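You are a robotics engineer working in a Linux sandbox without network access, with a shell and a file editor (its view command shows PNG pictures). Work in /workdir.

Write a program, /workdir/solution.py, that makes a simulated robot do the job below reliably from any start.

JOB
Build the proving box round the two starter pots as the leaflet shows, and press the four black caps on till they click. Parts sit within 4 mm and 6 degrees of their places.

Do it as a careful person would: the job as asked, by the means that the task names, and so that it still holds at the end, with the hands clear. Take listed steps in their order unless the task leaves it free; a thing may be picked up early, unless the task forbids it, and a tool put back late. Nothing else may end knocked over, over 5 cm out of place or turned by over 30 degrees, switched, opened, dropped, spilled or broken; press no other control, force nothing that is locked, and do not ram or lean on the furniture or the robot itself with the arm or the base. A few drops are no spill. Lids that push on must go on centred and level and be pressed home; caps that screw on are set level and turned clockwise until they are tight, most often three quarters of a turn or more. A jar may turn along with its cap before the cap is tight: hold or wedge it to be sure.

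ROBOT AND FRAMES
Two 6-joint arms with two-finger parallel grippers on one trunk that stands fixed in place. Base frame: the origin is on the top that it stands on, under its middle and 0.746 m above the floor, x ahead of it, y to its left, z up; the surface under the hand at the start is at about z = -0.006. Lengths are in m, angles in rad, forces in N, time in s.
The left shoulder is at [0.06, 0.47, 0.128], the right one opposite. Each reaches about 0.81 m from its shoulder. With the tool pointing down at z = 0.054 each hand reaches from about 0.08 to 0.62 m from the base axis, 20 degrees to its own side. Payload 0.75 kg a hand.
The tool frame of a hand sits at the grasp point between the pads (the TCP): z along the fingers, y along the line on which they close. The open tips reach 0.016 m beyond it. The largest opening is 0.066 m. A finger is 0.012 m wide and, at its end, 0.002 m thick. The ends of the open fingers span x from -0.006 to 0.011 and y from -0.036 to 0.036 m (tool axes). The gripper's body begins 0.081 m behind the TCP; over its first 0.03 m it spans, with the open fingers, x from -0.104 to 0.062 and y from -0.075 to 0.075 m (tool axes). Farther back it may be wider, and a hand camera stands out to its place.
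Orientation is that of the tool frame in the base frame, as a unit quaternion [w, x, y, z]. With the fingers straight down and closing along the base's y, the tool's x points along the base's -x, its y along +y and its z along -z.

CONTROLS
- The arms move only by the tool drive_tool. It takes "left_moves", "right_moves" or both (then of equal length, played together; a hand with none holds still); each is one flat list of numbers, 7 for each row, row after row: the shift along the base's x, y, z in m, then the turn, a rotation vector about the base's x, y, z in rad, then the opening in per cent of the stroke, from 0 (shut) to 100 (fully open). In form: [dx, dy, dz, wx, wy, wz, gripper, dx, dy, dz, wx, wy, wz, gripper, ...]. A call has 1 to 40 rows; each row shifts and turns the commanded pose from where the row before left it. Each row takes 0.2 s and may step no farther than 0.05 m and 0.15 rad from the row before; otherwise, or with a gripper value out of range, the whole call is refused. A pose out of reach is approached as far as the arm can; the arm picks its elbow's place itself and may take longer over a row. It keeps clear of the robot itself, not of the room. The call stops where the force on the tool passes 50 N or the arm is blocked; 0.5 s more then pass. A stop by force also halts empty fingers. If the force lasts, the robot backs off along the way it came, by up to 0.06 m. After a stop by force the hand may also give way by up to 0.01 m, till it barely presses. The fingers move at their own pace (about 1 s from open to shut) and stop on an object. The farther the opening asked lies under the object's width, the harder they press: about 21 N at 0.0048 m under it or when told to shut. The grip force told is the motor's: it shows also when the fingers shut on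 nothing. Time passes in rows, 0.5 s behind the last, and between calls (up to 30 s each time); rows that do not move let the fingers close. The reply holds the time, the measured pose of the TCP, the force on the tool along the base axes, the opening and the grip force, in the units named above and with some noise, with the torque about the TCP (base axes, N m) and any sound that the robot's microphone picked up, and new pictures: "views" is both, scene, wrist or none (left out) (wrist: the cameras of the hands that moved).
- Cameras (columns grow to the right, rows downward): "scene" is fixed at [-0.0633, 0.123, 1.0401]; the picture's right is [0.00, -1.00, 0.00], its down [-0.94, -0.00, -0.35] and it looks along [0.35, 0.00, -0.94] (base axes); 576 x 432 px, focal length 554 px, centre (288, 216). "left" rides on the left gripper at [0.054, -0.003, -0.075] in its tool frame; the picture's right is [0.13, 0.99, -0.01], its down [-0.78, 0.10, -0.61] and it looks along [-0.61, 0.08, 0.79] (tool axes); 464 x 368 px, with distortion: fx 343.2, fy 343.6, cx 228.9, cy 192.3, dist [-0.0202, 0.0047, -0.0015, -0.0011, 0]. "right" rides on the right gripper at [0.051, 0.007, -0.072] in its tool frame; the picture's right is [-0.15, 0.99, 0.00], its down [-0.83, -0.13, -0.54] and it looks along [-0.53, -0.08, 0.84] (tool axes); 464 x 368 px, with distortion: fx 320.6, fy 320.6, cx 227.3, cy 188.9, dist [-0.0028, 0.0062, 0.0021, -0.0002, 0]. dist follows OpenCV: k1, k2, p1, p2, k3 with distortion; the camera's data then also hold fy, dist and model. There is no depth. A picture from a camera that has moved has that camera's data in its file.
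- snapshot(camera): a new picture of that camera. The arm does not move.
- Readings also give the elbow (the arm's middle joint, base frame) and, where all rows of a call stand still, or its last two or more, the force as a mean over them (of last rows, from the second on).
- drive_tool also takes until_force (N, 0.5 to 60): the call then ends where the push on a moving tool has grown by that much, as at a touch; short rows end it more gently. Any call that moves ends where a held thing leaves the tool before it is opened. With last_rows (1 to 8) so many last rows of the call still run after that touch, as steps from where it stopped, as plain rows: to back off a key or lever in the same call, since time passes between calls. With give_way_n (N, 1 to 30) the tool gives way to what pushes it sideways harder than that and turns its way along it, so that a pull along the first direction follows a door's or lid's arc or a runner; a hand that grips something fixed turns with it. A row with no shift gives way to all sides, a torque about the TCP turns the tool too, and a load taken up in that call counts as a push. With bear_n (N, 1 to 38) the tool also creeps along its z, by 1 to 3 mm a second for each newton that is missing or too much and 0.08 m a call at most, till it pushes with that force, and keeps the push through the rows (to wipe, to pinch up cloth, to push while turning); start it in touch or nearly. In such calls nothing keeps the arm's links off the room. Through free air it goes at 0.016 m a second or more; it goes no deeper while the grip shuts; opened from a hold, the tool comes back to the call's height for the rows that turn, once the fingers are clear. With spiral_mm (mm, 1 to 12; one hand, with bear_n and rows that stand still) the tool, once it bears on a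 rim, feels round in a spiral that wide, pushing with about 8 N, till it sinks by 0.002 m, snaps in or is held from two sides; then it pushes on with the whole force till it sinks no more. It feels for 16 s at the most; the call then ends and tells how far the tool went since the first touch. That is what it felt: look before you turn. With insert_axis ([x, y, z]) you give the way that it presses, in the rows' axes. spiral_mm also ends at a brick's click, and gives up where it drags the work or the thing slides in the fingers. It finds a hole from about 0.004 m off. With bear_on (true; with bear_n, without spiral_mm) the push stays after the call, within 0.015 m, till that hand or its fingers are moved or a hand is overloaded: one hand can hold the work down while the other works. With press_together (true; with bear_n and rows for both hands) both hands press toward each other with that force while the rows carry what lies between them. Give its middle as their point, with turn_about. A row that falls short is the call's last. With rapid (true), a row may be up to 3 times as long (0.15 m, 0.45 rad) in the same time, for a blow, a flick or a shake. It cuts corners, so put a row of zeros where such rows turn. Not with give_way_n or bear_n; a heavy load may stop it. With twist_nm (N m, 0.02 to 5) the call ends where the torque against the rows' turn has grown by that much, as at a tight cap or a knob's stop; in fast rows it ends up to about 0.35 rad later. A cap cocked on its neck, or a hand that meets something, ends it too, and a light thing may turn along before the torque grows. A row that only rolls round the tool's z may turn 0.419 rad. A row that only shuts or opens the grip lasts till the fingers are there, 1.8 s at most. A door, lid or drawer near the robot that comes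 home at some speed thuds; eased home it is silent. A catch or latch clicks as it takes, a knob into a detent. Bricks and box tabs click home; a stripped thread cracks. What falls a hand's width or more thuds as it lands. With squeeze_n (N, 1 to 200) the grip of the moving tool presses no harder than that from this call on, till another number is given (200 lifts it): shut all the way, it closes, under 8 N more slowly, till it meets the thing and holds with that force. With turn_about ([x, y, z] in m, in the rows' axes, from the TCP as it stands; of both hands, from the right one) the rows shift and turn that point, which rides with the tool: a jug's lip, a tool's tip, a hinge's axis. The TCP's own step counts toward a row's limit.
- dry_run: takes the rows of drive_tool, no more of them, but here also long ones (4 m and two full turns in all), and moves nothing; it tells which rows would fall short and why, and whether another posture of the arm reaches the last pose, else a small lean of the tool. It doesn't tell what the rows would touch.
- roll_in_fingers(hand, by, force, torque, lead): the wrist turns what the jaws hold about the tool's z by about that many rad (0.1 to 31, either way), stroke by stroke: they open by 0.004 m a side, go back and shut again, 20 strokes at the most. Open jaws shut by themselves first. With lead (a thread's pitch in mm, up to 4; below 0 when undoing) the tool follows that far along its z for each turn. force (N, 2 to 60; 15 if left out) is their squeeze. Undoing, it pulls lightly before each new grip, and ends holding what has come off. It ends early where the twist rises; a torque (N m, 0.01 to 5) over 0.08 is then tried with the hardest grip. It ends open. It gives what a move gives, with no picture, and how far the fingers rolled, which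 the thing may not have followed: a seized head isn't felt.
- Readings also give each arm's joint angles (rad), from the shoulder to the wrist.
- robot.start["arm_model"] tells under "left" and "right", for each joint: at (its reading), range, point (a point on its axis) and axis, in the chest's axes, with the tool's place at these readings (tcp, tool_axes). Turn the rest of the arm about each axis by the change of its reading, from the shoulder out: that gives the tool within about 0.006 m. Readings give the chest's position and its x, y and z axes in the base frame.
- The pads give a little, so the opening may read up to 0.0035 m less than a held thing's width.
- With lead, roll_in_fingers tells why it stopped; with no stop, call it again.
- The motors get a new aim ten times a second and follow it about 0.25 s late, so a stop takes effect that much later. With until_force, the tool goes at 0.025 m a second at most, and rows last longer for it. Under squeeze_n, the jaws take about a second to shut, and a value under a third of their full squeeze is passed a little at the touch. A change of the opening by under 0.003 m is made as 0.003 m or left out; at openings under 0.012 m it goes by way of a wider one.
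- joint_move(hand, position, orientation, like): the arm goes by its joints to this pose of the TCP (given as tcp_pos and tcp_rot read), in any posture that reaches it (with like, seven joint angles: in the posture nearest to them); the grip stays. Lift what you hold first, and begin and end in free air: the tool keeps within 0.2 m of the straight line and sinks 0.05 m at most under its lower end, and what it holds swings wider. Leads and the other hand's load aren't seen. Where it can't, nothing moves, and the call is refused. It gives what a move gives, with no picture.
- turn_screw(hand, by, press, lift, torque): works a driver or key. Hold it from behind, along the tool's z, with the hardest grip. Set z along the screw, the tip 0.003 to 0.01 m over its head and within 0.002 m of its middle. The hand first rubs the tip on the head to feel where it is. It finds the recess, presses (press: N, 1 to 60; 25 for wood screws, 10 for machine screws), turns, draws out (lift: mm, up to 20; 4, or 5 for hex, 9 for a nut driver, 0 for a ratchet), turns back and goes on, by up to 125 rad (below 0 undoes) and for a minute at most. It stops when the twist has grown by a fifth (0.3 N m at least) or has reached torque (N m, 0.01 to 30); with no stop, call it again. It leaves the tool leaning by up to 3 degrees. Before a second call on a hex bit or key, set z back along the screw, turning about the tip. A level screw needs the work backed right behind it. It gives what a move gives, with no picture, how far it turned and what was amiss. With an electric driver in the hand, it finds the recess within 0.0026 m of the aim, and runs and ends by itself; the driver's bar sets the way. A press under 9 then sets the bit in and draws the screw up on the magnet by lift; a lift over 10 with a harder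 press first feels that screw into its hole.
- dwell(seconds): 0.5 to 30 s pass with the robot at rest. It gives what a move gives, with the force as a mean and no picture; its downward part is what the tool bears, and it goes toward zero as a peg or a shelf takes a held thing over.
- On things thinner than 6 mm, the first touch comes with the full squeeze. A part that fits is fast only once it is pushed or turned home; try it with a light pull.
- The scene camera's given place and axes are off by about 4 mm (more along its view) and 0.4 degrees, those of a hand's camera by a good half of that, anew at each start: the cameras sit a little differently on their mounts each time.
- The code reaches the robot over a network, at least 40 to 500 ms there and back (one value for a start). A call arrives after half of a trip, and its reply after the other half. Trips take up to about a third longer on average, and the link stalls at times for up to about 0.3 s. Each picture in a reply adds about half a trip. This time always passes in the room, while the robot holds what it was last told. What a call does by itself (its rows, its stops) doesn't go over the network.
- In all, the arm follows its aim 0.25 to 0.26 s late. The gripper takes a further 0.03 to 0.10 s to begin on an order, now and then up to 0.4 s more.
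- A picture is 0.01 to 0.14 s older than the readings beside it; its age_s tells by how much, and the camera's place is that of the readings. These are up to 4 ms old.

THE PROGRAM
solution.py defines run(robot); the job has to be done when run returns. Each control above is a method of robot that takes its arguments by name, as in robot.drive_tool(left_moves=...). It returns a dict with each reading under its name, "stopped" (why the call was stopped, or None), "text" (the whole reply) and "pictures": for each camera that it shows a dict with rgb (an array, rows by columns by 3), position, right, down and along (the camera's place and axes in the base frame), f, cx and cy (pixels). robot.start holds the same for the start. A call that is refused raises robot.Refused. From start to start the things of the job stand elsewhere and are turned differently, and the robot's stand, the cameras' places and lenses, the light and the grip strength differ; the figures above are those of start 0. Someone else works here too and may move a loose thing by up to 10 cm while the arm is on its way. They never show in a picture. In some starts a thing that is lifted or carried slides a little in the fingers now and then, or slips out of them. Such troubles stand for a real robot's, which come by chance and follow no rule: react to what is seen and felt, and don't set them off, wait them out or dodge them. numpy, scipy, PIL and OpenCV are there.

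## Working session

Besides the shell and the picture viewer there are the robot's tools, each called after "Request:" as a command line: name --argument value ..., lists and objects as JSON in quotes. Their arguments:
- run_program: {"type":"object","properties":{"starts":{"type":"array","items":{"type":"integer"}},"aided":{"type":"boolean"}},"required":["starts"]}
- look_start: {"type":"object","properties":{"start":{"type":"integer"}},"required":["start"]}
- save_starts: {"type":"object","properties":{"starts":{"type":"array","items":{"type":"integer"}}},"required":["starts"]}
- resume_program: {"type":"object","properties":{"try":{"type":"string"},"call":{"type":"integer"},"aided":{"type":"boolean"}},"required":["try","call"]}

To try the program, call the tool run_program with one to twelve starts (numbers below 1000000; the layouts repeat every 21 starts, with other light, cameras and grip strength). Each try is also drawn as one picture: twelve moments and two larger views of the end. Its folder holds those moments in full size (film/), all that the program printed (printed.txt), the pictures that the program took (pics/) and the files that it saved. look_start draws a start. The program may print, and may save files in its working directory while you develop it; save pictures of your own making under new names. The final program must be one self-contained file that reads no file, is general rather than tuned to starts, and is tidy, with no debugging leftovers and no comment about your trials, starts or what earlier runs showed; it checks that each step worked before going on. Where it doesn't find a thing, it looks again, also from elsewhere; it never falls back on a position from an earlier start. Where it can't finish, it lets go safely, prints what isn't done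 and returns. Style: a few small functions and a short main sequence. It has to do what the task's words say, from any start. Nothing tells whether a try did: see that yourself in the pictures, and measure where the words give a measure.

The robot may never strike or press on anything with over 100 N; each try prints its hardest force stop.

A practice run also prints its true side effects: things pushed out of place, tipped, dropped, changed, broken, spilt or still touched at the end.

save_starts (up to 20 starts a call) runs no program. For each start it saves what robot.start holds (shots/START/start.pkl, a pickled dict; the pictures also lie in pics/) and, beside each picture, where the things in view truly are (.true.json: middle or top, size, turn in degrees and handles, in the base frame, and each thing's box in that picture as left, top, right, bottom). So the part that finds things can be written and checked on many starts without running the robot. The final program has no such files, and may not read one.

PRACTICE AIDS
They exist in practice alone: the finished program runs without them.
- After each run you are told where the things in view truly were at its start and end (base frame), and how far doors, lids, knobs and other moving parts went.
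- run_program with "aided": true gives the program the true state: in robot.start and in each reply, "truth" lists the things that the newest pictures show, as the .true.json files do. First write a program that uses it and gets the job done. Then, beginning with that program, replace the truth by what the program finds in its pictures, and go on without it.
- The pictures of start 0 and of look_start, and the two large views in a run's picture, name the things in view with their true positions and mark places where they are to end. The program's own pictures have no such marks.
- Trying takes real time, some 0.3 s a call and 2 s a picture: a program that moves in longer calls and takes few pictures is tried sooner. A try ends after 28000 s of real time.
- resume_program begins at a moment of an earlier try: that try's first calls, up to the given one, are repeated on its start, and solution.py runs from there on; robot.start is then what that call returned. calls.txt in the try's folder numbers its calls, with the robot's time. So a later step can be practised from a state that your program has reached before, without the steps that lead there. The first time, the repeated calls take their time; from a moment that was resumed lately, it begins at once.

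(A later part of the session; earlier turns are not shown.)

```bash
cd /workdir && ls && wc -l src/* && cat build.py
```

```text
build.py
core.py
dbg.py
fake.py
pics
pnp18.pkl
pnp19.pkl
runs
shots
solution.py
src
start0
t1.py
t10.py
t11.py
t12.py
t13.py
t14.py
t15.py
t16.py
t17.py
t18.py
t2.py
t3.py
t4.py
t5.py
t6.py
t7.py
t8.py
t9.py
tools.py
  156 src/a_math.py
  183 src/b_shapes.py
  166 src/c_world.py
  240 src/d_vision.py
  156 src/e_arm.py
  137 src/f_plan.py
   84 src/h_parts.py
  137 src/j_handle.py
   48 src/kin.py
   59 src/z_dev.py
   34 src/z_run1.py
   21 src/z_run2.py
 1421 total
import glob,sys,re
src=''.join(open(f).read() for f in sorted(glob.glob('/workdir/src/[a-y]_*.py')))
open('/workdir/core.py','w').write(src+open('/workdir/src/z_dev.py').read())
if len(sys.argv)>1:
    extra='' if sys.argv[1]=='final' else open('/workdir/src/z_dev.py').read()+open('/workdir/src/z_%s.py'%sys.argv[1]).read()
    open('/workdir/solution.py','w').write(src+extra)
```

```bash
cd /workdir && cat src/a_math.py src/b_shapes.py
```

```text
"""Builds the proving box round the two starter pots with two soft arms.

Every part has a model made of convex pieces. The edges of these models are fitted to the
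pictures, and one Kalman filter holds the parts' poses together with the errors of the arms
and cameras. One hand carries a part while the camera of the other one watches it.
"""
import os

os.environ.setdefault("OPENBLAS_NUM_THREADS", "1")

import copy
import itertools
import math
from types import SimpleNamespace

import cv2
import numpy as np
from scipy.optimize import linear_sum_assignment
from scipy.spatial import ConvexHull, cKDTree
from scipy.spatial.transform import Rotation
from scipy.special import ndtr

cv2.setNumThreads(1)

MM = 0.001
DEG = math.pi / 180
EX, EY, EZ = np.eye(3)
RANDOM = np.random.default_rng(0)
norm = np.linalg.norm


class Trouble(Exception):
    """A step did not work."""


# ---------------------------------------------------------------- geometry

def unit(vectors):
    return vectors / (norm(vectors, axis=-1, keepdims=True) + 1e-12)


def rot(vector):
    return cv2.Rodrigues(np.asarray(vector, float))[0]


def rotvec(matrix):
    return Rotation.from_matrix(matrix[:3, :3]).as_rotvec()


def frame(position=(0, 0, 0), axes=None):
    pose = np.eye(4)
    pose[:3, 3] = position
    if axes is not None:
        pose[:3, :3] = axes
    return pose


def turn(vector):
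    return frame(axes=rot(vector))


def inverse(pose):
    return frame(-pose[:3, 3] @ pose[:3, :3], pose[:3, :3].T)


def apply(pose, points):
    return np.asarray(points) @ pose[:3, :3].T + pose[:3, 3]


def difference(goal, pose):
    """The shift and the turn, along and about the base axes, that lead from pose to goal."""
    return np.r_[goal[:3, 3] - pose[:3, 3], rotvec(goal[:3, :3] @ pose[:3, :3].T)]


def stepped(pose, step):
    return frame(pose[:3, 3] + step[:3], rot(step[3:]) @ pose[:3, :3])


def raised(pose, height):
    return frame(height * EZ) @ pose


def backed(pose, distance):
    return pose @ frame(-distance * EZ)


def heading(pose):
    return math.atan2(pose[1, 0], pose[0, 0])


def adjoint(pose):
    x, y, z = pose[:3, 3]
    matrix = np.zeros((6, 6))
    matrix[:3, :3] = matrix[3:, 3:] = pose[:3, :3]
    matrix[:3, 3:] = np.array([[0, -z, y], [z, 0, -x], [-y, x, 0]]) @ pose[:3, :3]
    return matrix


# ---------------------------------------------------------------- kinematics

UPPER_ARM, FOREARM, HAND = np.array([0.0595, 0, 0.3]), 0.3, 0.1998
JOINT_AXES = (2, 1, 1, 2, 1, 2)
JOINT_PLACES = ((0, 0, 0), (0, 0, 0), UPPER_ARM, (0, 0, FOREARM), (0, 0, 0), (0, 0, 0))
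DOWN = np.diag([-1.0, 1.0, -1.0])


def joint_frames(shoulder, angles):
    """The frames of the six joints and, last, of the tool."""
    pose, frames = frame(shoulder), []
    for (x, y, z), axis, angle in zip(JOINT_PLACES, JOINT_AXES, angles):
        c, s = math.cos(angle), math.sin(angle)
        if axis == 2:
            pose = pose @ [[c, -s, 0, x], [s, c, 0, y], [0, 0, 1, z], [0, 0, 0, 1]]
        else:
            pose = pose @ [[c, 0, s, x], [0, 1, 0, y], [-s, 0, c, z], [0, 0, 0, 1]]
        frames.append(pose)
    return frames + [pose @ frame(HAND * EZ)]


def tool_pose(shoulder, angles):
    return joint_frames(shoulder, angles)[-1]


def jacobian(shoulder, angles, point=(0, 0, 0)):
    frames = joint_frames(shoulder, angles)
    axes = np.array([pose[:3, axis] for pose, axis in zip(frames, JOINT_AXES)])
    levers = point - np.array([pose[:3, 3] for pose in frames[:6]])
    return np.hstack([np.cross(axes, levers), axes]).T


def joint_angles(shoulder, pose):
    """The elbow-up posture that puts the tool at pose, or None."""
    x, y, z = pose[:3, 3] - HAND * pose[:3, 2] - shoulder
    upper, crook = math.hypot(*UPPER_ARM), math.atan2(UPPER_ARM[0], UPPER_ARM[2])
    cosine = (x * x + y * y + z * z - upper ** 2 - FOREARM ** 2) / (2 * upper * FOREARM)
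    if abs(cosine) > 1:
        return None
    bend, waist = math.acos(cosine), math.atan2(y, x)
    pitch = math.atan2(math.hypot(x, y), z) - math.atan2(FOREARM * math.sin(bend), upper + FOREARM * cosine)
    wrist = (rot(EZ * waist) @ rot(EY * (pitch + bend))).T @ pose[:3, :3]
    return np.array([waist, pitch - crook, bend + crook, math.atan2(wrist[1, 2], wrist[0, 2]),
                     math.atan2(math.hypot(wrist[0, 2], wrist[1, 2]), wrist[2, 2]),
                     math.atan2(wrist[2, 1], -wrist[2, 0])])


def gravity_torques(shoulder, angles):
    """Roughly what the arm's own weight puts on each joint."""
    frames = joint_frames(shoulder, angles)
    masses = ((1, (0.02, 0, 0.22), 0.8), (2, (0, 0, 0.19), 0.73), (5, (-0.01, 0, 0.09), 0.87))
    torques = np.zeros(6)
    for link, middle, mass in masses:
        for joint in range(link + 1):
            lever = apply(frames[link], middle) - frames[joint][:3, 3]
            axis = frames[joint][:3, JOINT_AXES[joint]]
            torques[joint] += 9.81 * mass * (lever[0] * axis[1] - lever[1] * axis[0])
    return torques


# ---------------------------------------------------------------- shapes

# Log brightness, red less green and green less blue of each material, and how much they vary.
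MATERIALS = {
    "unknown": ((-0.6, 0.1, 0.2), (1.5, 0.6, 0.6)),
    "table": ((-0.3, 0.12, 0.45), (0.3, 0.1, 0.25)),
    "mat": ((-0.9, -0.15, -0.1), (0.3, 0.08, 0.08)),
    "holder": ((-1.3, -0.12, -0.1), (0.35, 0.08, 0.08)),
    "black": ((-1.7, 0.0, -0.03), (0.35, 0.1, 0.1)),
    "walnut": ((-1.05, 0.28, 0.08), (0.3, 0.12, 0.1)),
    "beech": ((-0.6, 0.28, 0.45), (0.35, 0.1, 0.2)),
    "groove": ((-1.5, 0.2, 0.2), (0.35, 0.12, 0.15)),
    "white": ((0.0, 0.0, 0.0), (0.25, 0.05, 0.06)),
    "steel": ((-0.6, 0.0, 0.0), (0.5, 0.07, 0.1)),
    "green": ((-1.15, -0.45, 0.25), (0.35, 0.15, 0.15)),
    "red": ((-0.75, 0.9, 0.0), (0.3, 0.25, 0.2)),
    "blue": ((-0.7, -0.55, -0.5), (0.3, 0.2, 0.15)),
    "jar": ((-0.75, 0.03, 0.08), (0.35, 0.1, 0.12)),
    "glass": ((-0.95, -0.27, -0.15), (0.3, 0.1, 0.1)),
}
MATERIAL = {name: number for number, name in enumerate(MATERIALS)}
COLOURS, COLOUR_SPREADS = np.array(list(MATERIALS.values())).transpose(1, 0, 2)


def piece(corners, material, face=None, sharp=True, margin=1.5):
    """A convex piece (mm). Only sharp pieces lend their edges; with face, only that face's."""
    return SimpleNamespace(corners=np.array(corners, float) * MM, material=MATERIAL[material],
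                           face=face, sharp=sharp, margin=margin * MM)


def span(middle, half):
    return middle - half, middle + half


def block(x, y, z, material, **options):
    ranges = [span(0, side) if np.isscalar(side) else side for side in (x, y, z)]
    return piece(list(itertools.product(*ranges)), material, **options)


def drum(radius, z, material, at=(0, 0), **options):
    radii = np.broadcast_to(radius, len(z))
    sides = 12 if max(radii) < 6 else 20 if max(radii) < 20 else 28
    angles = np.arange(sides) * 2 * math.pi / sides
    radii = radii * (1 + 3.3 / sides ** 2)
    corners = [(at[0] + r * math.cos(a), at[1] + r * math.sin(a), h) for r, h in zip(radii, z) for a in angles]
    return piece(corners, material, **options)


def hull_faces(corners):
    """The planes of a convex piece, and its edges as (end, end, plane, plane)."""
    hull = ConvexHull(corners)
    normals = hull.equations[:, :3]
    firsts, face_of = np.unique((normals @ normals.T > 1 - 1e-7).argmax(1), return_inverse=True)
    edges = [(*corners[np.intersect1d(hull.simplices[a], hull.simplices[b])], face_of[a], face_of[b])
             for a, others in enumerate(hull.neighbors) for b in others if face_of[a] < face_of[b]]
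    return hull.equations[firsts], edges


def surface_points(pieces, spacing):
    points = []
    for item in pieces:
        for triangle in item.corners[ConvexHull(item.corners).simplices]:
            count = int(2 * norm(np.ptp(triangle, axis=0)) / spacing) + 1
            a, b = np.triu_indices(count + 1)
            points.append(np.c_[a, b - a, count - b] / count @ triangle)
    points = np.vstack([item.corners for item in pieces] + points)
    return points[np.unique(np.round(points / spacing) @ (1, 1e3, 1e6), return_index=True)[1]]


class Shape:
    """A union of convex pieces with points spread along their edges, and a cloud over their faces."""

    def __init__(self, *pieces, grain=4):
        self.pieces, self.cloud = pieces, surface_points(pieces, grain * MM)
        planes, rows = [], []
        for number, item in enumerate(pieces):
            faces, edges = hull_faces(item.corners)
            for start, end, a, b in edges if item.sharp else ():
                if item.face is None or max(faces[[a, b], :3] @ item.face) > 0.999:
                    rows += self.edge_rows(start, end, item.margin, len(planes) + a, len(planes) + b, len(rows))
            planes += [(*face, number) for face in faces]
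        self.planes, self.owner = np.array(planes)[:, :4], np.array(planes)[:, 4].astype(int)
        self.firsts = np.searchsorted(self.owner, np.arange(len(pieces)))
        self.materials = np.array([item.material for item in pieces])
        rows = np.array(rows).reshape(-1, 9)
        self.points, self.strides = rows[:, :3], rows[:, 3:6]
        self.faces, self.lines = rows[:, 6:8].astype(int), rows[:, 8].astype(int)
        self.corners = np.vstack([item.corners for item in pieces])
        self.low, self.high = self.corners.min(0), self.corners.max(0)
        self.middle, self.radius = (self.low + self.high) / 2, norm(self.high - self.low) / 2

    @staticmethod
    def edge_rows(start, end, margin, face_a, face_b, line):
        length = norm(end - start)
        used = max(length - 2 * margin, min(length, 3 * MM))
        count = int(np.clip(round(used / (3.5 * MM)), 1, 24))
        stride = unit(end - start) * used / count
        return [(*((start + end) / 2 + stride * (k - (count - 1) / 2)), *stride, face_a, face_b, line)
                for k in range(count)]

    def cast(self, eye, rays):
        """How far each ray goes till it meets the shape, and the plane that it meets."""
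        reach, met = np.full(len(rays), np.inf), np.zeros(len(rays), int)
        slabs = (np.stack([self.low, self.high]) - eye)[:, None] / (rays + 1e-12)
        near = np.flatnonzero(np.maximum(slabs.min(0).max(1), 0) <= slabs.max(0).min(1))
        if len(near):
            rates = (self.planes[:, :3] @ rays[near].T + 1e-12).astype(np.float32)
            times = -(self.planes @ np.append(eye, 1)).astype(np.float32)[:, None] / rates
            entries, exits = np.where(rates < 0, times, -np.inf), np.where(rates < 0, np.inf, times)
            for first, last in zip(self.firsts, [*self.firsts[1:], len(self.planes)]):
                entry = entries[first:last].max(0)
                hit = (entry > 0) & (entry <= exits[first:last].min(0)) & (entry < reach[near])
                reach[near[hit]], met[near[hit]] = entry[hit], first + entries[first:last, hit].argmax(0)
        return reach, met


def fence(x, y, width, z, material, **options):
    """Four walls with these outer half sizes."""
    return [block(*sides, z, material, **options) for sign in (-1, 1)
            for sides in ((x, span(sign * (y - width / 2), width / 2)), (span(sign * (x - width / 2), width / 2), y))]


def top_mark(x, y, height, material):
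    return block(x, y, (height - 0.2, height + 0.05), material, face=EZ)


def round_hole(radius, height, at):
    return drum(radius, (height - 0.2, height + 0.05), "black", at, face=EZ)


def pot_shape(colour):
    return Shape(drum(25, (0, 49), "jar"), drum(26.2, (49, 61.3), colour), top_mark(20.2, 7.8, 61.3, "white"))


def sheet_shape(half, material):
    outline = ((half - 2, 0), (half, 2), (half, 95), (half - 2, 97))
    return Shape(piece([(side * x, y, z) for side in (-1, 1) for y in (-1.5, 1.5) for x, z in outline], material, margin=3))


def finger_shape(side):
    blade = [(8, 0, 17), (-2, 0, 17), (8, 1.2, 17), (-2, 1.2, 17),
             (24.6, 8.5, -66), (-30, 8.2, -66), (26.7, 32, -66), (-30, 32, -66)]
    root = [(16, 8, -30), (16, 30, -30), (24, 4, -50), (27, 13, -46), (27, 42, -46),
            (27, 42, -66), (-30, 42, -66), (-30, 9, -66)]
    return Shape(piece(np.array(blade) * (1, side, 1), "black"),
                 piece(np.array(root) * (1, side, 1), "black", sharp=False), grain=7)


def limb_shape(*boxes, grain):
    return Shape(*[block(*box, "black", sharp=False) for box in boxes], grain=grain)


CORNERS = ((-85, -50), (85, -50), (85, 50), (-85, 50))
BOARD, TENON, POST_TOP, PIN_TOP, LID_TOP, SHELF_TOP, MAT_TOP = 30, 16, 113.7, 133, 6, 22.6, 10
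RING, VENT = 38, (0, 30)

BASE = Shape(block(110, 75, (0, BOARD), "walnut", face=EZ, margin=4),
             *fence(54.2, 30.2, 3.4, (BOARD, 34.6), "white", face=EZ, margin=5),
             *fence(72.2, 39.2, 3.4, (BOARD, 34.6), "white", face=EZ, margin=5),
             *[top_mark(span(x, 6.15), span(y, 6.15), BOARD, "black") for x, y in CORNERS])
DISH = Shape(block(49.8, 26, (0, 15.5), "steel", face=EZ, margin=7))
SHELF = Shape(block(68, 35, (SHELF_TOP - 3, SHELF_TOP), "beech", face=EZ), block(4.8, 21.5, (SHELF_TOP, 49), "beech"),
              *[block(span(x, 5), span(y, 5), (0, SHELF_TOP - 3), "beech") for x in (-63, 63) for y in (-30, 30)],
              *[top_mark(span(x, 15.8), span(y, 2.7), SHELF_TOP, "black") for x in (-RING, RING) for y in (-12, 0, 12)])
RYE, WHEAT = pot_shape("red"), pot_shape("blue")
POST = Shape(block(9.95, 9.95, (TENON, POST_TOP), "beech"), block(5.6, 5.6, (0, TENON), "beech"),
             drum((4, 4, 2.1), (POST_TOP, 128, PIN_TOP), "steel"),
             block((9.8, 10), 2.65, (TENON, POST_TOP), "groove", face=EX),
             block(2.65, (9.8, 10), (TENON, POST_TOP), "groove", face=EY),
             top_mark((5.1, 10), 2.65, POST_TOP, "groove"), top_mark(2.65, (5.1, 10), POST_TOP, "groove"))
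PANEL, PANE = sheet_shape(44.3, "green"), sheet_shape(79.3, "glass")
LID = Shape(block(100, 64.9, (0, LID_TOP), "beech"), block(29.4, span(-16, 6.1), (LID_TOP, 31.5), "walnut", margin=3),
            *[round_hole(4.5, LID_TOP, corner) for corner in CORNERS], round_hole(2.9, LID_TOP, VENT))
CAP = Shape(drum((9.9, 9.9, 8), (0, 15, 16.5), "black"))
THERMOMETER = Shape(drum(15.8, (42, 56), "steel"), drum((0.7, 2, 2), (0, 4, 42), "steel"))

FINGERS = {side: finger_shape(side) for side in (-1, 1)}
GRIPPER = limb_shape((32, 75, (-112, -66)), (32, 38, (-200, -112)), ((32, 64), 22, (-105, -64)),
                     ((-106, -32), 24, (-150, -81)), grain=15)
LIMBS = {1: limb_shape((22, 24, (0, 250)), ((-25, 80), 50, (250, 330)), grain=30),
         2: limb_shape((30, 45, (-30, 90)), (22, 24, (90, 200)), (30, 45, (200, 325)), grain=25), 6: GRIPPER}
```

```bash
cd /workdir && cat src/c_world.py src/d_vision.py
```

```text
# ---------------------------------------------------------------- what is known, and how well

class Numbers:
    """Some uncertain numbers that take up a slot of the filter's state."""

    def __init__(self, world, value, spread):
        self.world, self.value = world, np.array(value, float)
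        size = len(world.covariance)
        self.slot = slice(size, size + len(spread))
        world.covariance = np.pad(world.covariance, (0, len(spread)))
        world.unknowns.append(self)
        self.loosen(spread)

    def loosen(self, spread, axes=None):
        root = np.diag(spread) if axes is None else axes @ np.diag(spread)
        self.world.covariance[self.slot, self.slot] += root @ root.T

    def derive(self, rows):
        """From now on the errors of these numbers are rows times the state's errors."""
        covariance = self.world.covariance
        covariance[self.slot] = rows @ covariance
        covariance[:, self.slot] = covariance @ rows.T

    def rows(self):
        return np.eye(len(self.world.covariance))[self.slot]

    def nudged(self, value, step):
        return value + step


class Link(Numbers):
    """An uncertain rigid offset."""

    def __init__(self, world, pose=np.eye(4), spread=np.zeros(6)):
        super().__init__(world, pose, spread)

    def nudged(self, value, step):
        return value @ frame(step[:3], rot(step[3:]))

    def extend(self, pose, motion):
        pose = pose @ self.value
        if motion is not None:
            motion[:, self.slot] += adjoint(pose)
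        return pose


class Offset:
    """A rigid offset that is known."""

    def __init__(self, pose):
        self.value = pose

    def extend(self, pose, motion):
        return pose @ self.value


class Posture:
    """An arm's joint readings; each joint is off by a constant and sags under its load."""

    def __init__(self, shoulder, errors, readings):
        self.shoulder, self.errors, self.readings = shoulder, errors, readings
        self.effect = np.hstack([np.eye(6), np.diag(gravity_torques(shoulder, readings))])

    @property
    def angles(self):
        return self.readings + self.effect @ self.errors.value

    def extend(self, pose, motion):
        if motion is not None:
            motion[:, self.errors.slot] += jacobian(self.shoulder, self.angles) @ self.effect
        return tool_pose(self.shoulder, self.angles)


class Body:
    """Something whose pose is the end of a chain of postures, links and offsets."""

    def __init__(self, world, chain, shape=None, sized=False):
        self.world, self.chain, self.shape, self.sized = world, chain, shape, sized

    def locate(self, motion=None):
        pose = np.eye(4)
        for item in self.chain:
            pose = item.extend(pose, motion)
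        return pose

    pose = property(locate)

    @property
    def scale(self):
        return self.world.scale if self.sized else 1.0

    @property
    def middle(self):
        return apply(self.pose, self.shape.middle * self.scale)

    def motion(self):
        """How the body moves (a twist in the base frame) with each number of the state."""
        motion = np.zeros((6, len(self.world.covariance)))
        self.locate(motion)
        return motion

    def loosen(self, shift, twist, about=None):
        """Adds doubt (mm, degrees) along and about the axes of a frame: by default level, at the origin."""
        about = frame(self.pose[:3, 3]) if about is None else about
        spread = np.r_[np.broadcast_to(shift, 3) * MM, np.broadcast_to(twist, 3) * DEG]
        self.chain[-1].loosen(spread, adjoint(inverse(self.pose) @ about))

    def put(self, pose, parent):
        """Says that the body is at pose and moves with parent."""
        link = self.chain[-1]
        self.chain, link.value = parent.chain + [link], inverse(parent.pose) @ pose
        link.derive(0 * link.rows())

    def attach(self, parent):
        """Lets the body move with parent from now on; what is known of it stays."""
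        pose, link = self.pose, self.chain[-1]
        link.derive(adjoint(inverse(pose)) @ (self.motion() - parent.motion()))
        self.chain, link.value = parent.chain + [link], inverse(parent.pose) @ pose

    def cloud(self):
        return apply(self.pose, self.shape.cloud * self.scale)

    def frozen(self):
        return SimpleNamespace(body=self, shape=self.shape, pose=self.pose, scale=self.scale)


class World:
    """The state of the Kalman filter and the bodies that are known to be there."""

    def __init__(self):
        self.covariance, self.unknowns = np.zeros((0, 0)), []
        self.size = Numbers(self, [1.0], [0.05])
        self.table = Body(self, [Link(self, frame(-5 * MM * EZ), (0, 0, 6 * MM, 0.0005, 0.0005, 0))])
        self.bodies, self.arms = [], []

    @property
    def scale(self):
        return self.size.value[0]

    def remember(self):
        return [item.value for item in self.unknowns], self.covariance.copy()

    def recall(self, memory, step=None):
        values, covariance = memory
        self.covariance = covariance.copy()
        for item, value in zip(self.unknowns, values):
            item.value = value if step is None else item.nudged(value, step[item.slot])


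def cast(solids, eye, rays):
    """What rays from eye meet first among frozen bodies."""
    hit = SimpleNamespace(reach=np.full(len(rays), np.inf), solid=np.full(len(rays), -1),
                          piece=np.full(len(rays), -1), material=np.zeros(len(rays), int),
                          normal=np.tile(EZ, (len(rays), 1)))
    for number, solid in enumerate(solids):
        shape, axes = solid.shape, solid.pose[:3, :3]
        reach, plane = shape.cast((eye - solid.pose[:3, 3]) @ axes / solid.scale, rays @ axes / solid.scale)
        nearer = np.flatnonzero(reach < hit.reach)
        if len(nearer):
            plane = plane[nearer]
            hit.reach[nearer], hit.solid[nearer], hit.piece[nearer] = reach[nearer], number, shape.owner[plane]
            hit.material[nearer] = shape.materials[shape.owner[plane]]
            hit.normal[nearer] = shape.planes[plane, :3] @ axes.T
    return hit


# ---------------------------------------------------------------- pictures

OPPONENTS = np.array([[1 / 3, 1 / 3, 1 / 3], [1, -1, 0], [0, 1, -1]], np.float32)
PEAKS = 6


def camera_pose(picture):
    left, _, right = np.linalg.svd(np.c_[picture["right"], picture["down"], picture["along"]])
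    return frame(picture["position"], left @ right)


class View(Body):
    """A picture without lens distortion, in log opponent colours, and where it was taken."""

    def __init__(self, world, chain, picture, white, arm=None):
        super().__init__(world, chain)
        self.white, self.arm = white, arm
        self.focal = np.array([picture["f"], picture.get("fy", picture["f"])])
        self.centre = np.array([picture["cx"], picture["cy"]]) - 0.5
        rgb = picture["rgb"]
        self.size = np.array(rgb.shape[1::-1])
        if "dist" in picture:
            lens = np.r_[np.c_[np.diag(self.focal), self.centre], [EZ]]
            maps = cv2.initUndistortRectifyMap(lens, np.array(picture["dist"], float), None, lens,
                                               rgb.shape[1::-1], cv2.CV_32FC1)
            rgb = cv2.remap(rgb, *maps, cv2.INTER_CUBIC, borderMode=cv2.BORDER_REPLICATE)
        self.rgb = rgb.astype(np.float32)
        self.robot = [body for other in world.arms if other is not arm for body in other.fingers + other.limbs]
        smooth = colour_of(cv2.GaussianBlur(self.rgb, (0, 0), 1.1)[::3])
        self.grain = np.median(abs(smooth[:, 2:] - smooth[:, :-2]), axis=(0, 1)) * 0.75 + 0.001

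    def project(self, points):
        local = apply(inverse(self.pose), points)
        return local[..., :2] / np.maximum(local[..., 2:], 1e-4) * self.focal + self.centre

    def rays(self, pixels):
        return unit(np.c_[(pixels - self.centre) / self.focal, np.ones(len(pixels))]) @ self.pose[:3, :3].T

    def shows(self, pixels, border=3):
        return ((pixels > border) & (pixels < self.size - 1 - border)).all(-1)

    def sample(self, pixels):
        grid = pixels.reshape(len(pixels), -1, 2).astype(np.float32)
        values = cv2.remap(self.rgb, grid, None, cv2.INTER_LINEAR, borderMode=cv2.BORDER_REPLICATE)
        return values.reshape(*pixels.shape[:-1], 3)

    def scenery(self, body=None):
        """All that can hide something in this view; body comes first."""
        others = [other for other in self.world.bodies + self.robot if other is not body and other.shape is not PANE]
        return [item.frozen() for item in ([body] if body else []) + others]


def colour_of(rgb):
    return np.log(rgb + 10) @ OPPONENTS.T


def subset(record, chosen):
    return SimpleNamespace(**{name: values[chosen] for name, values in vars(record).items()})


def joined(records):
    return SimpleNamespace(**{name: np.concatenate([vars(item)[name] for item in records])
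                              for name in vars(records[0])})


# ---------------------------------------------------------------- fitting edges

def facing_edges(view, body):
    """The points on the body's outline and creases that lie in the picture."""
    shape, pose = body.shape, body.pose
    eye = apply(inverse(pose), view.pose[:3, 3]) / body.scale
    front = (shape.planes @ np.append(eye, 1) > 0)[shape.faces]
    normals = shape.planes[shape.faces, :3]
    crease = front.all(1) & ((normals[:, 0] * normals[:, 1]).sum(1) < 0.5)
    index = np.flatnonzero(crease | (front[:, 0] != front[:, 1]))
    points = apply(pose, shape.points[index] * body.scale)
    pixels = view.project(points)
    strides = view.project(points + shape.strides[index] @ pose[:3, :3].T * 0.01) - pixels
    edges = SimpleNamespace(index=index, points=points, pixels=pixels, length=100 * norm(strides, axis=1),
                            along=unit(strides), across=unit(strides[:, ::-1] * (-1, 1)))
    return subset(edges, view.shows(pixels) & (edges.length > 0.5))


def visible_edges(view, body):
    """The edge points that nothing hides, with the change of colour to be expected across them."""
    edges, eye = facing_edges(view, body), view.pose[:3, 3]
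    count = len(edges.index)
    rays = view.rays(np.vstack([edges.pixels - 1.2 * edges.across, edges.pixels + 1.2 * edges.across]))
    hit = cast(view.scenery(body) if count else [], eye, rays)
    toward = np.tile(edges.points - eye, (2, 1))
    beyond = np.minimum(hit.reach, 9)[:, None] * rays - toward
    own = (hit.solid == 0) & (hit.piece == np.tile(body.shape.owner[body.shape.faces[edges.index, 0]], 2))
    level = abs((beyond * hit.normal).sum(1)) < 0.3 * MM
    clear = own | level | ((beyond * hit.normal).sum(1) < 0) & ((beyond * rays).sum(1) > -3 * MM) | (hit.solid < 0)
    material, normal = hit.material.reshape(2, count), hit.normal.reshape(2, count, 3)
    alike = material[0] == material[1]
    flush = alike & level.reshape(2, count).all(0) & ((normal[0] * normal[1]).sum(1) > 0.8)
    colour = COLOURS[material] + 0.35 * (normal[..., 2:] - 1) * EX
    edges.change, edges.doubt = colour[1] - colour[0], np.hypot(*COLOUR_SPREADS[material])
    edges.weight = np.minimum(edges.length / 5, 1) * np.where(alike, 0.4, 1)
    edges.outline = (hit.solid.reshape(2, count) != 0).any(0)
    if body.shape is PANE:
        inward = np.diff(own.reshape(2, count).astype(float), axis=0).T
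        edges.change, edges.doubt = inward * (-0.15, -0.12, -0.03), np.tile((0.15, 0.05, 0.15), (count, 1))
        flush |= alike
    return subset(edges, own.reshape(2, count).any(0) & clear.reshape(2, count).all(0) & ~flush)


def find_peaks(view, edges, reach):
    """Adds the places and strengths of the picture's likeliest edges across each model point."""
    steps = np.arange(-reach - 3, reach + 3.1, 0.5)
    sideways = np.linspace(-0.5, 0.5, 5) * np.clip(edges.length, 3, 9)[:, None]
    pixels = (edges.pixels[:, None, None] + steps[:, None, None] * edges.across[:, None, None]
              + sideways[:, None, :, None] * edges.along[:, None, None])
    profile = cv2.GaussianBlur(view.sample(pixels).mean(2), (9, 1), 1.4)
    slope = (profile[:, 2:] - profile[:, :-2])[:, 4:-4]
    level = cv2.blur(profile, (25, 1))[:, 5:-5] + 10
    size = norm(slope @ OPPONENTS.T / view.grain, axis=2)
    before, here, after = size[:, :-2], size[:, 1:-1], size[:, 2:]
    places = steps[6:-6] + 0.25 * (after - before) / np.maximum(2 * here - before - after, 1e-6)
    change = (slope / level)[:, 1:-1] @ OPPONENTS.T
    power = ((change / view.grain) ** 2).sum(2)
    probe = change / edges.doubt[:, None] ** 2
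    agreement = (probe * edges.change[:, None]).sum(2) / (norm(probe * edges.doubt[:, None], axis=2) + 1e-9)
    strength = (0.7 * power ** 2 / (power ** 2 + 200) + 0.3 * power / (power + 200)) * np.minimum(2 * ndtr(agreement), 1)
    strength *= (here > before) & (here >= after)
    best = np.argsort(-strength, axis=1)[:, :PEAKS + int(reach / 5)]
    edges.strengths = np.take_along_axis(strength, best, 1).astype(np.float32)
    edges.places = np.clip(np.take_along_axis(places, best, 1), -99, 99).astype(np.float32)


def pixel_rates(view, body, edges):
    """How far each edge point moves across its edge with each number of the state."""
    pose = view.pose
    local = apply(inverse(pose), edges.points)
    gains = edges.across * view.focal / local[:, 2:]
    gains = np.c_[gains, -(gains * local[:, :2]).sum(1) / local[:, 2]] @ pose[:3, :3].T
    rates = np.hstack([gains, np.cross(edges.points, gains)]) @ (body.motion() - view.motion())
    if body.sized:
        rates[:, body.world.size.slot] += (gains * (edges.points - body.pose[:3, 3])).sum(1, keepdims=True) / body.scale
    return rates, norm(gains, axis=1)


def expected_edges(views, bodies, modes):
    """The visible edge points of each body in each view, and what they would tell about the modes."""
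    for view, body in itertools.product(views, bodies):
        edges = visible_edges(view, body)
        if len(edges.index):
            rates, pixels_per_metre = pixel_rates(view, body, edges)
            lines = body.shape.lines[edges.index]
            shared = np.maximum(np.bincount(lines, edges.weight)[lines], 3)
            bias = 0.25 ** 2 + (0.15 * MM * pixels_per_metre) ** 2
            edges.rates, edges.precision = rates @ modes, edges.weight / (0.4 ** 2 + 0.5 * shared * bias)
            yield view, edges


def measure(views, bodies, modes, reach=None):
    """The expected edge points, each with the picture's edges near it."""
    pairs = list(expected_edges(views, bodies, modes))
    if not pairs:
        return None
    if reach is None:
        reach = int(np.clip(3 * max(np.quantile(norm(edges.rates, axis=1), 0.9) for _, edges in pairs), 4, 60))
    for view, edges in pairs:
        find_peaks(view, edges, reach)
    return joined([edges for _, edges in pairs])


def matches(edges, shifts, width):
    """For shifted edge points: how well they meet the picture's edges, and where those are."""
    pulls = edges.strengths * np.exp(-0.5 * np.minimum(((edges.places - shifts[..., None].astype(np.float32))
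                                                        / width) ** 2, 50))
    sharp = pulls * pulls + 1e-12
    return pulls.max(-1), (sharp * edges.places).sum(-1) / sharp.sum(-1)


def settle(edges, guesses, origin, widths, weight):
    """Moves each guess to the best fit nearby; also gives the fits' precision matrices."""
    for width in widths:
        quality, goals = matches(edges, (guesses - origin) @ edges.rates.T, width)
        weighted = (weight * quality / (quality + 0.15))[:, None] * edges.rates.T / max(width, 1) ** 2
        precisions = np.eye(len(origin)) + weighted @ edges.rates
        guesses = np.linalg.solve(precisions, weighted @ (goals + edges.rates @ origin)[..., None])[..., 0]
    return guesses, precisions


def best_guess(edges):
    """Searches all that the filter holds possible for the best fit."""
    count = edges.rates.shape[1]
    blur = np.quantile(norm(edges.rates, axis=1), 0.9)
    share = min(1, 350 / len(edges.index))
    edges = subset(edges, RANDOM.random(len(edges.index)) < share)
    width = np.clip(blur / 4, 1, 3.5)
    guesses = RANDOM.standard_normal((int(np.clip(40 * blur ** 2, 100, 6000)), count))
    guesses *= RANDOM.uniform(0.3, 1.3, (len(guesses), 1))
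    table = matches(edges, np.arange(-64, 65)[:, None] * np.ones(len(edges.index)), width)[0]
    cells = np.clip(guesses @ edges.rates.T + 64.5, 0, 128).astype(int)
    scores = table[cells, np.arange(len(edges.index))] @ edges.weight
    guesses = np.vstack([np.zeros(count), guesses[np.argsort(-scores)[:int(np.clip(5 * blur, 6, 40))]]])
    guesses = settle(edges, guesses, np.zeros(count), np.geomspace(width + 0.5, 0.9, 7), edges.weight)[0]
    scores = matches(edges, guesses @ edges.rates.T, 0.9)[0] @ edges.weight / share - 0.5 * (guesses ** 2).sum(1)
    return guesses[scores.argmax()]


def free_modes(views, bodies):
    """The independent ways, each of one standard deviation, in which the state can change these views."""
    world = bodies[0].world
    motions = [item.motion() for item in [*views, *bodies]]
    rows = np.vstack([world.size.rows() * 0.1] + [motion - motions[0] for motion in motions[1:]])
    values, vectors = np.linalg.eigh(rows @ world.covariance @ rows.T)
    keep = values >= min(1e-9, values[-1])
    return world.covariance @ rows.T @ vectors[:, keep] / np.sqrt(values[keep])


def fit(views, bodies, needed=0.45):
    """Fits the bodies to the views and updates the filter if enough of their edges are found."""
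    world = bodies[0].world
    memory, modes = world.remember(), free_modes(views, bodies)
    result = SimpleNamespace(good=False, support=0.0, amount=0.0, surprise=0.0)
    edges = measure(views, bodies, modes)
    if edges is None or edges.weight.sum() < 4:
        return result
    guess, origin = best_guess(edges), np.zeros(modes.shape[1])
    for _ in range(3):
        if abs(edges.rates @ (guess - origin)).max() > 1.5:
            world.recall(memory, modes @ guess)
            edges, origin = measure(views, bodies, modes, 5), guess
        if edges is None:
            world.recall(memory)
            return result
        (guess,), (precision,) = settle(edges, guess[None], origin, (1.3, 1.0, 0.8), edges.precision)
    result.amount, result.surprise = edges.weight.sum(), norm(guess)
    result.support = matches(edges, edges.rates @ (guess - origin), 1.0)[0] @ edges.weight / result.amount
    result.good = result.support >= needed and result.amount >= 4
    world.recall(memory, modes @ guess if result.good else None)
    if result.good:
        world.covariance -= modes @ (np.eye(len(guess)) - np.linalg.inv(precision)) @ modes.T
    return result
```

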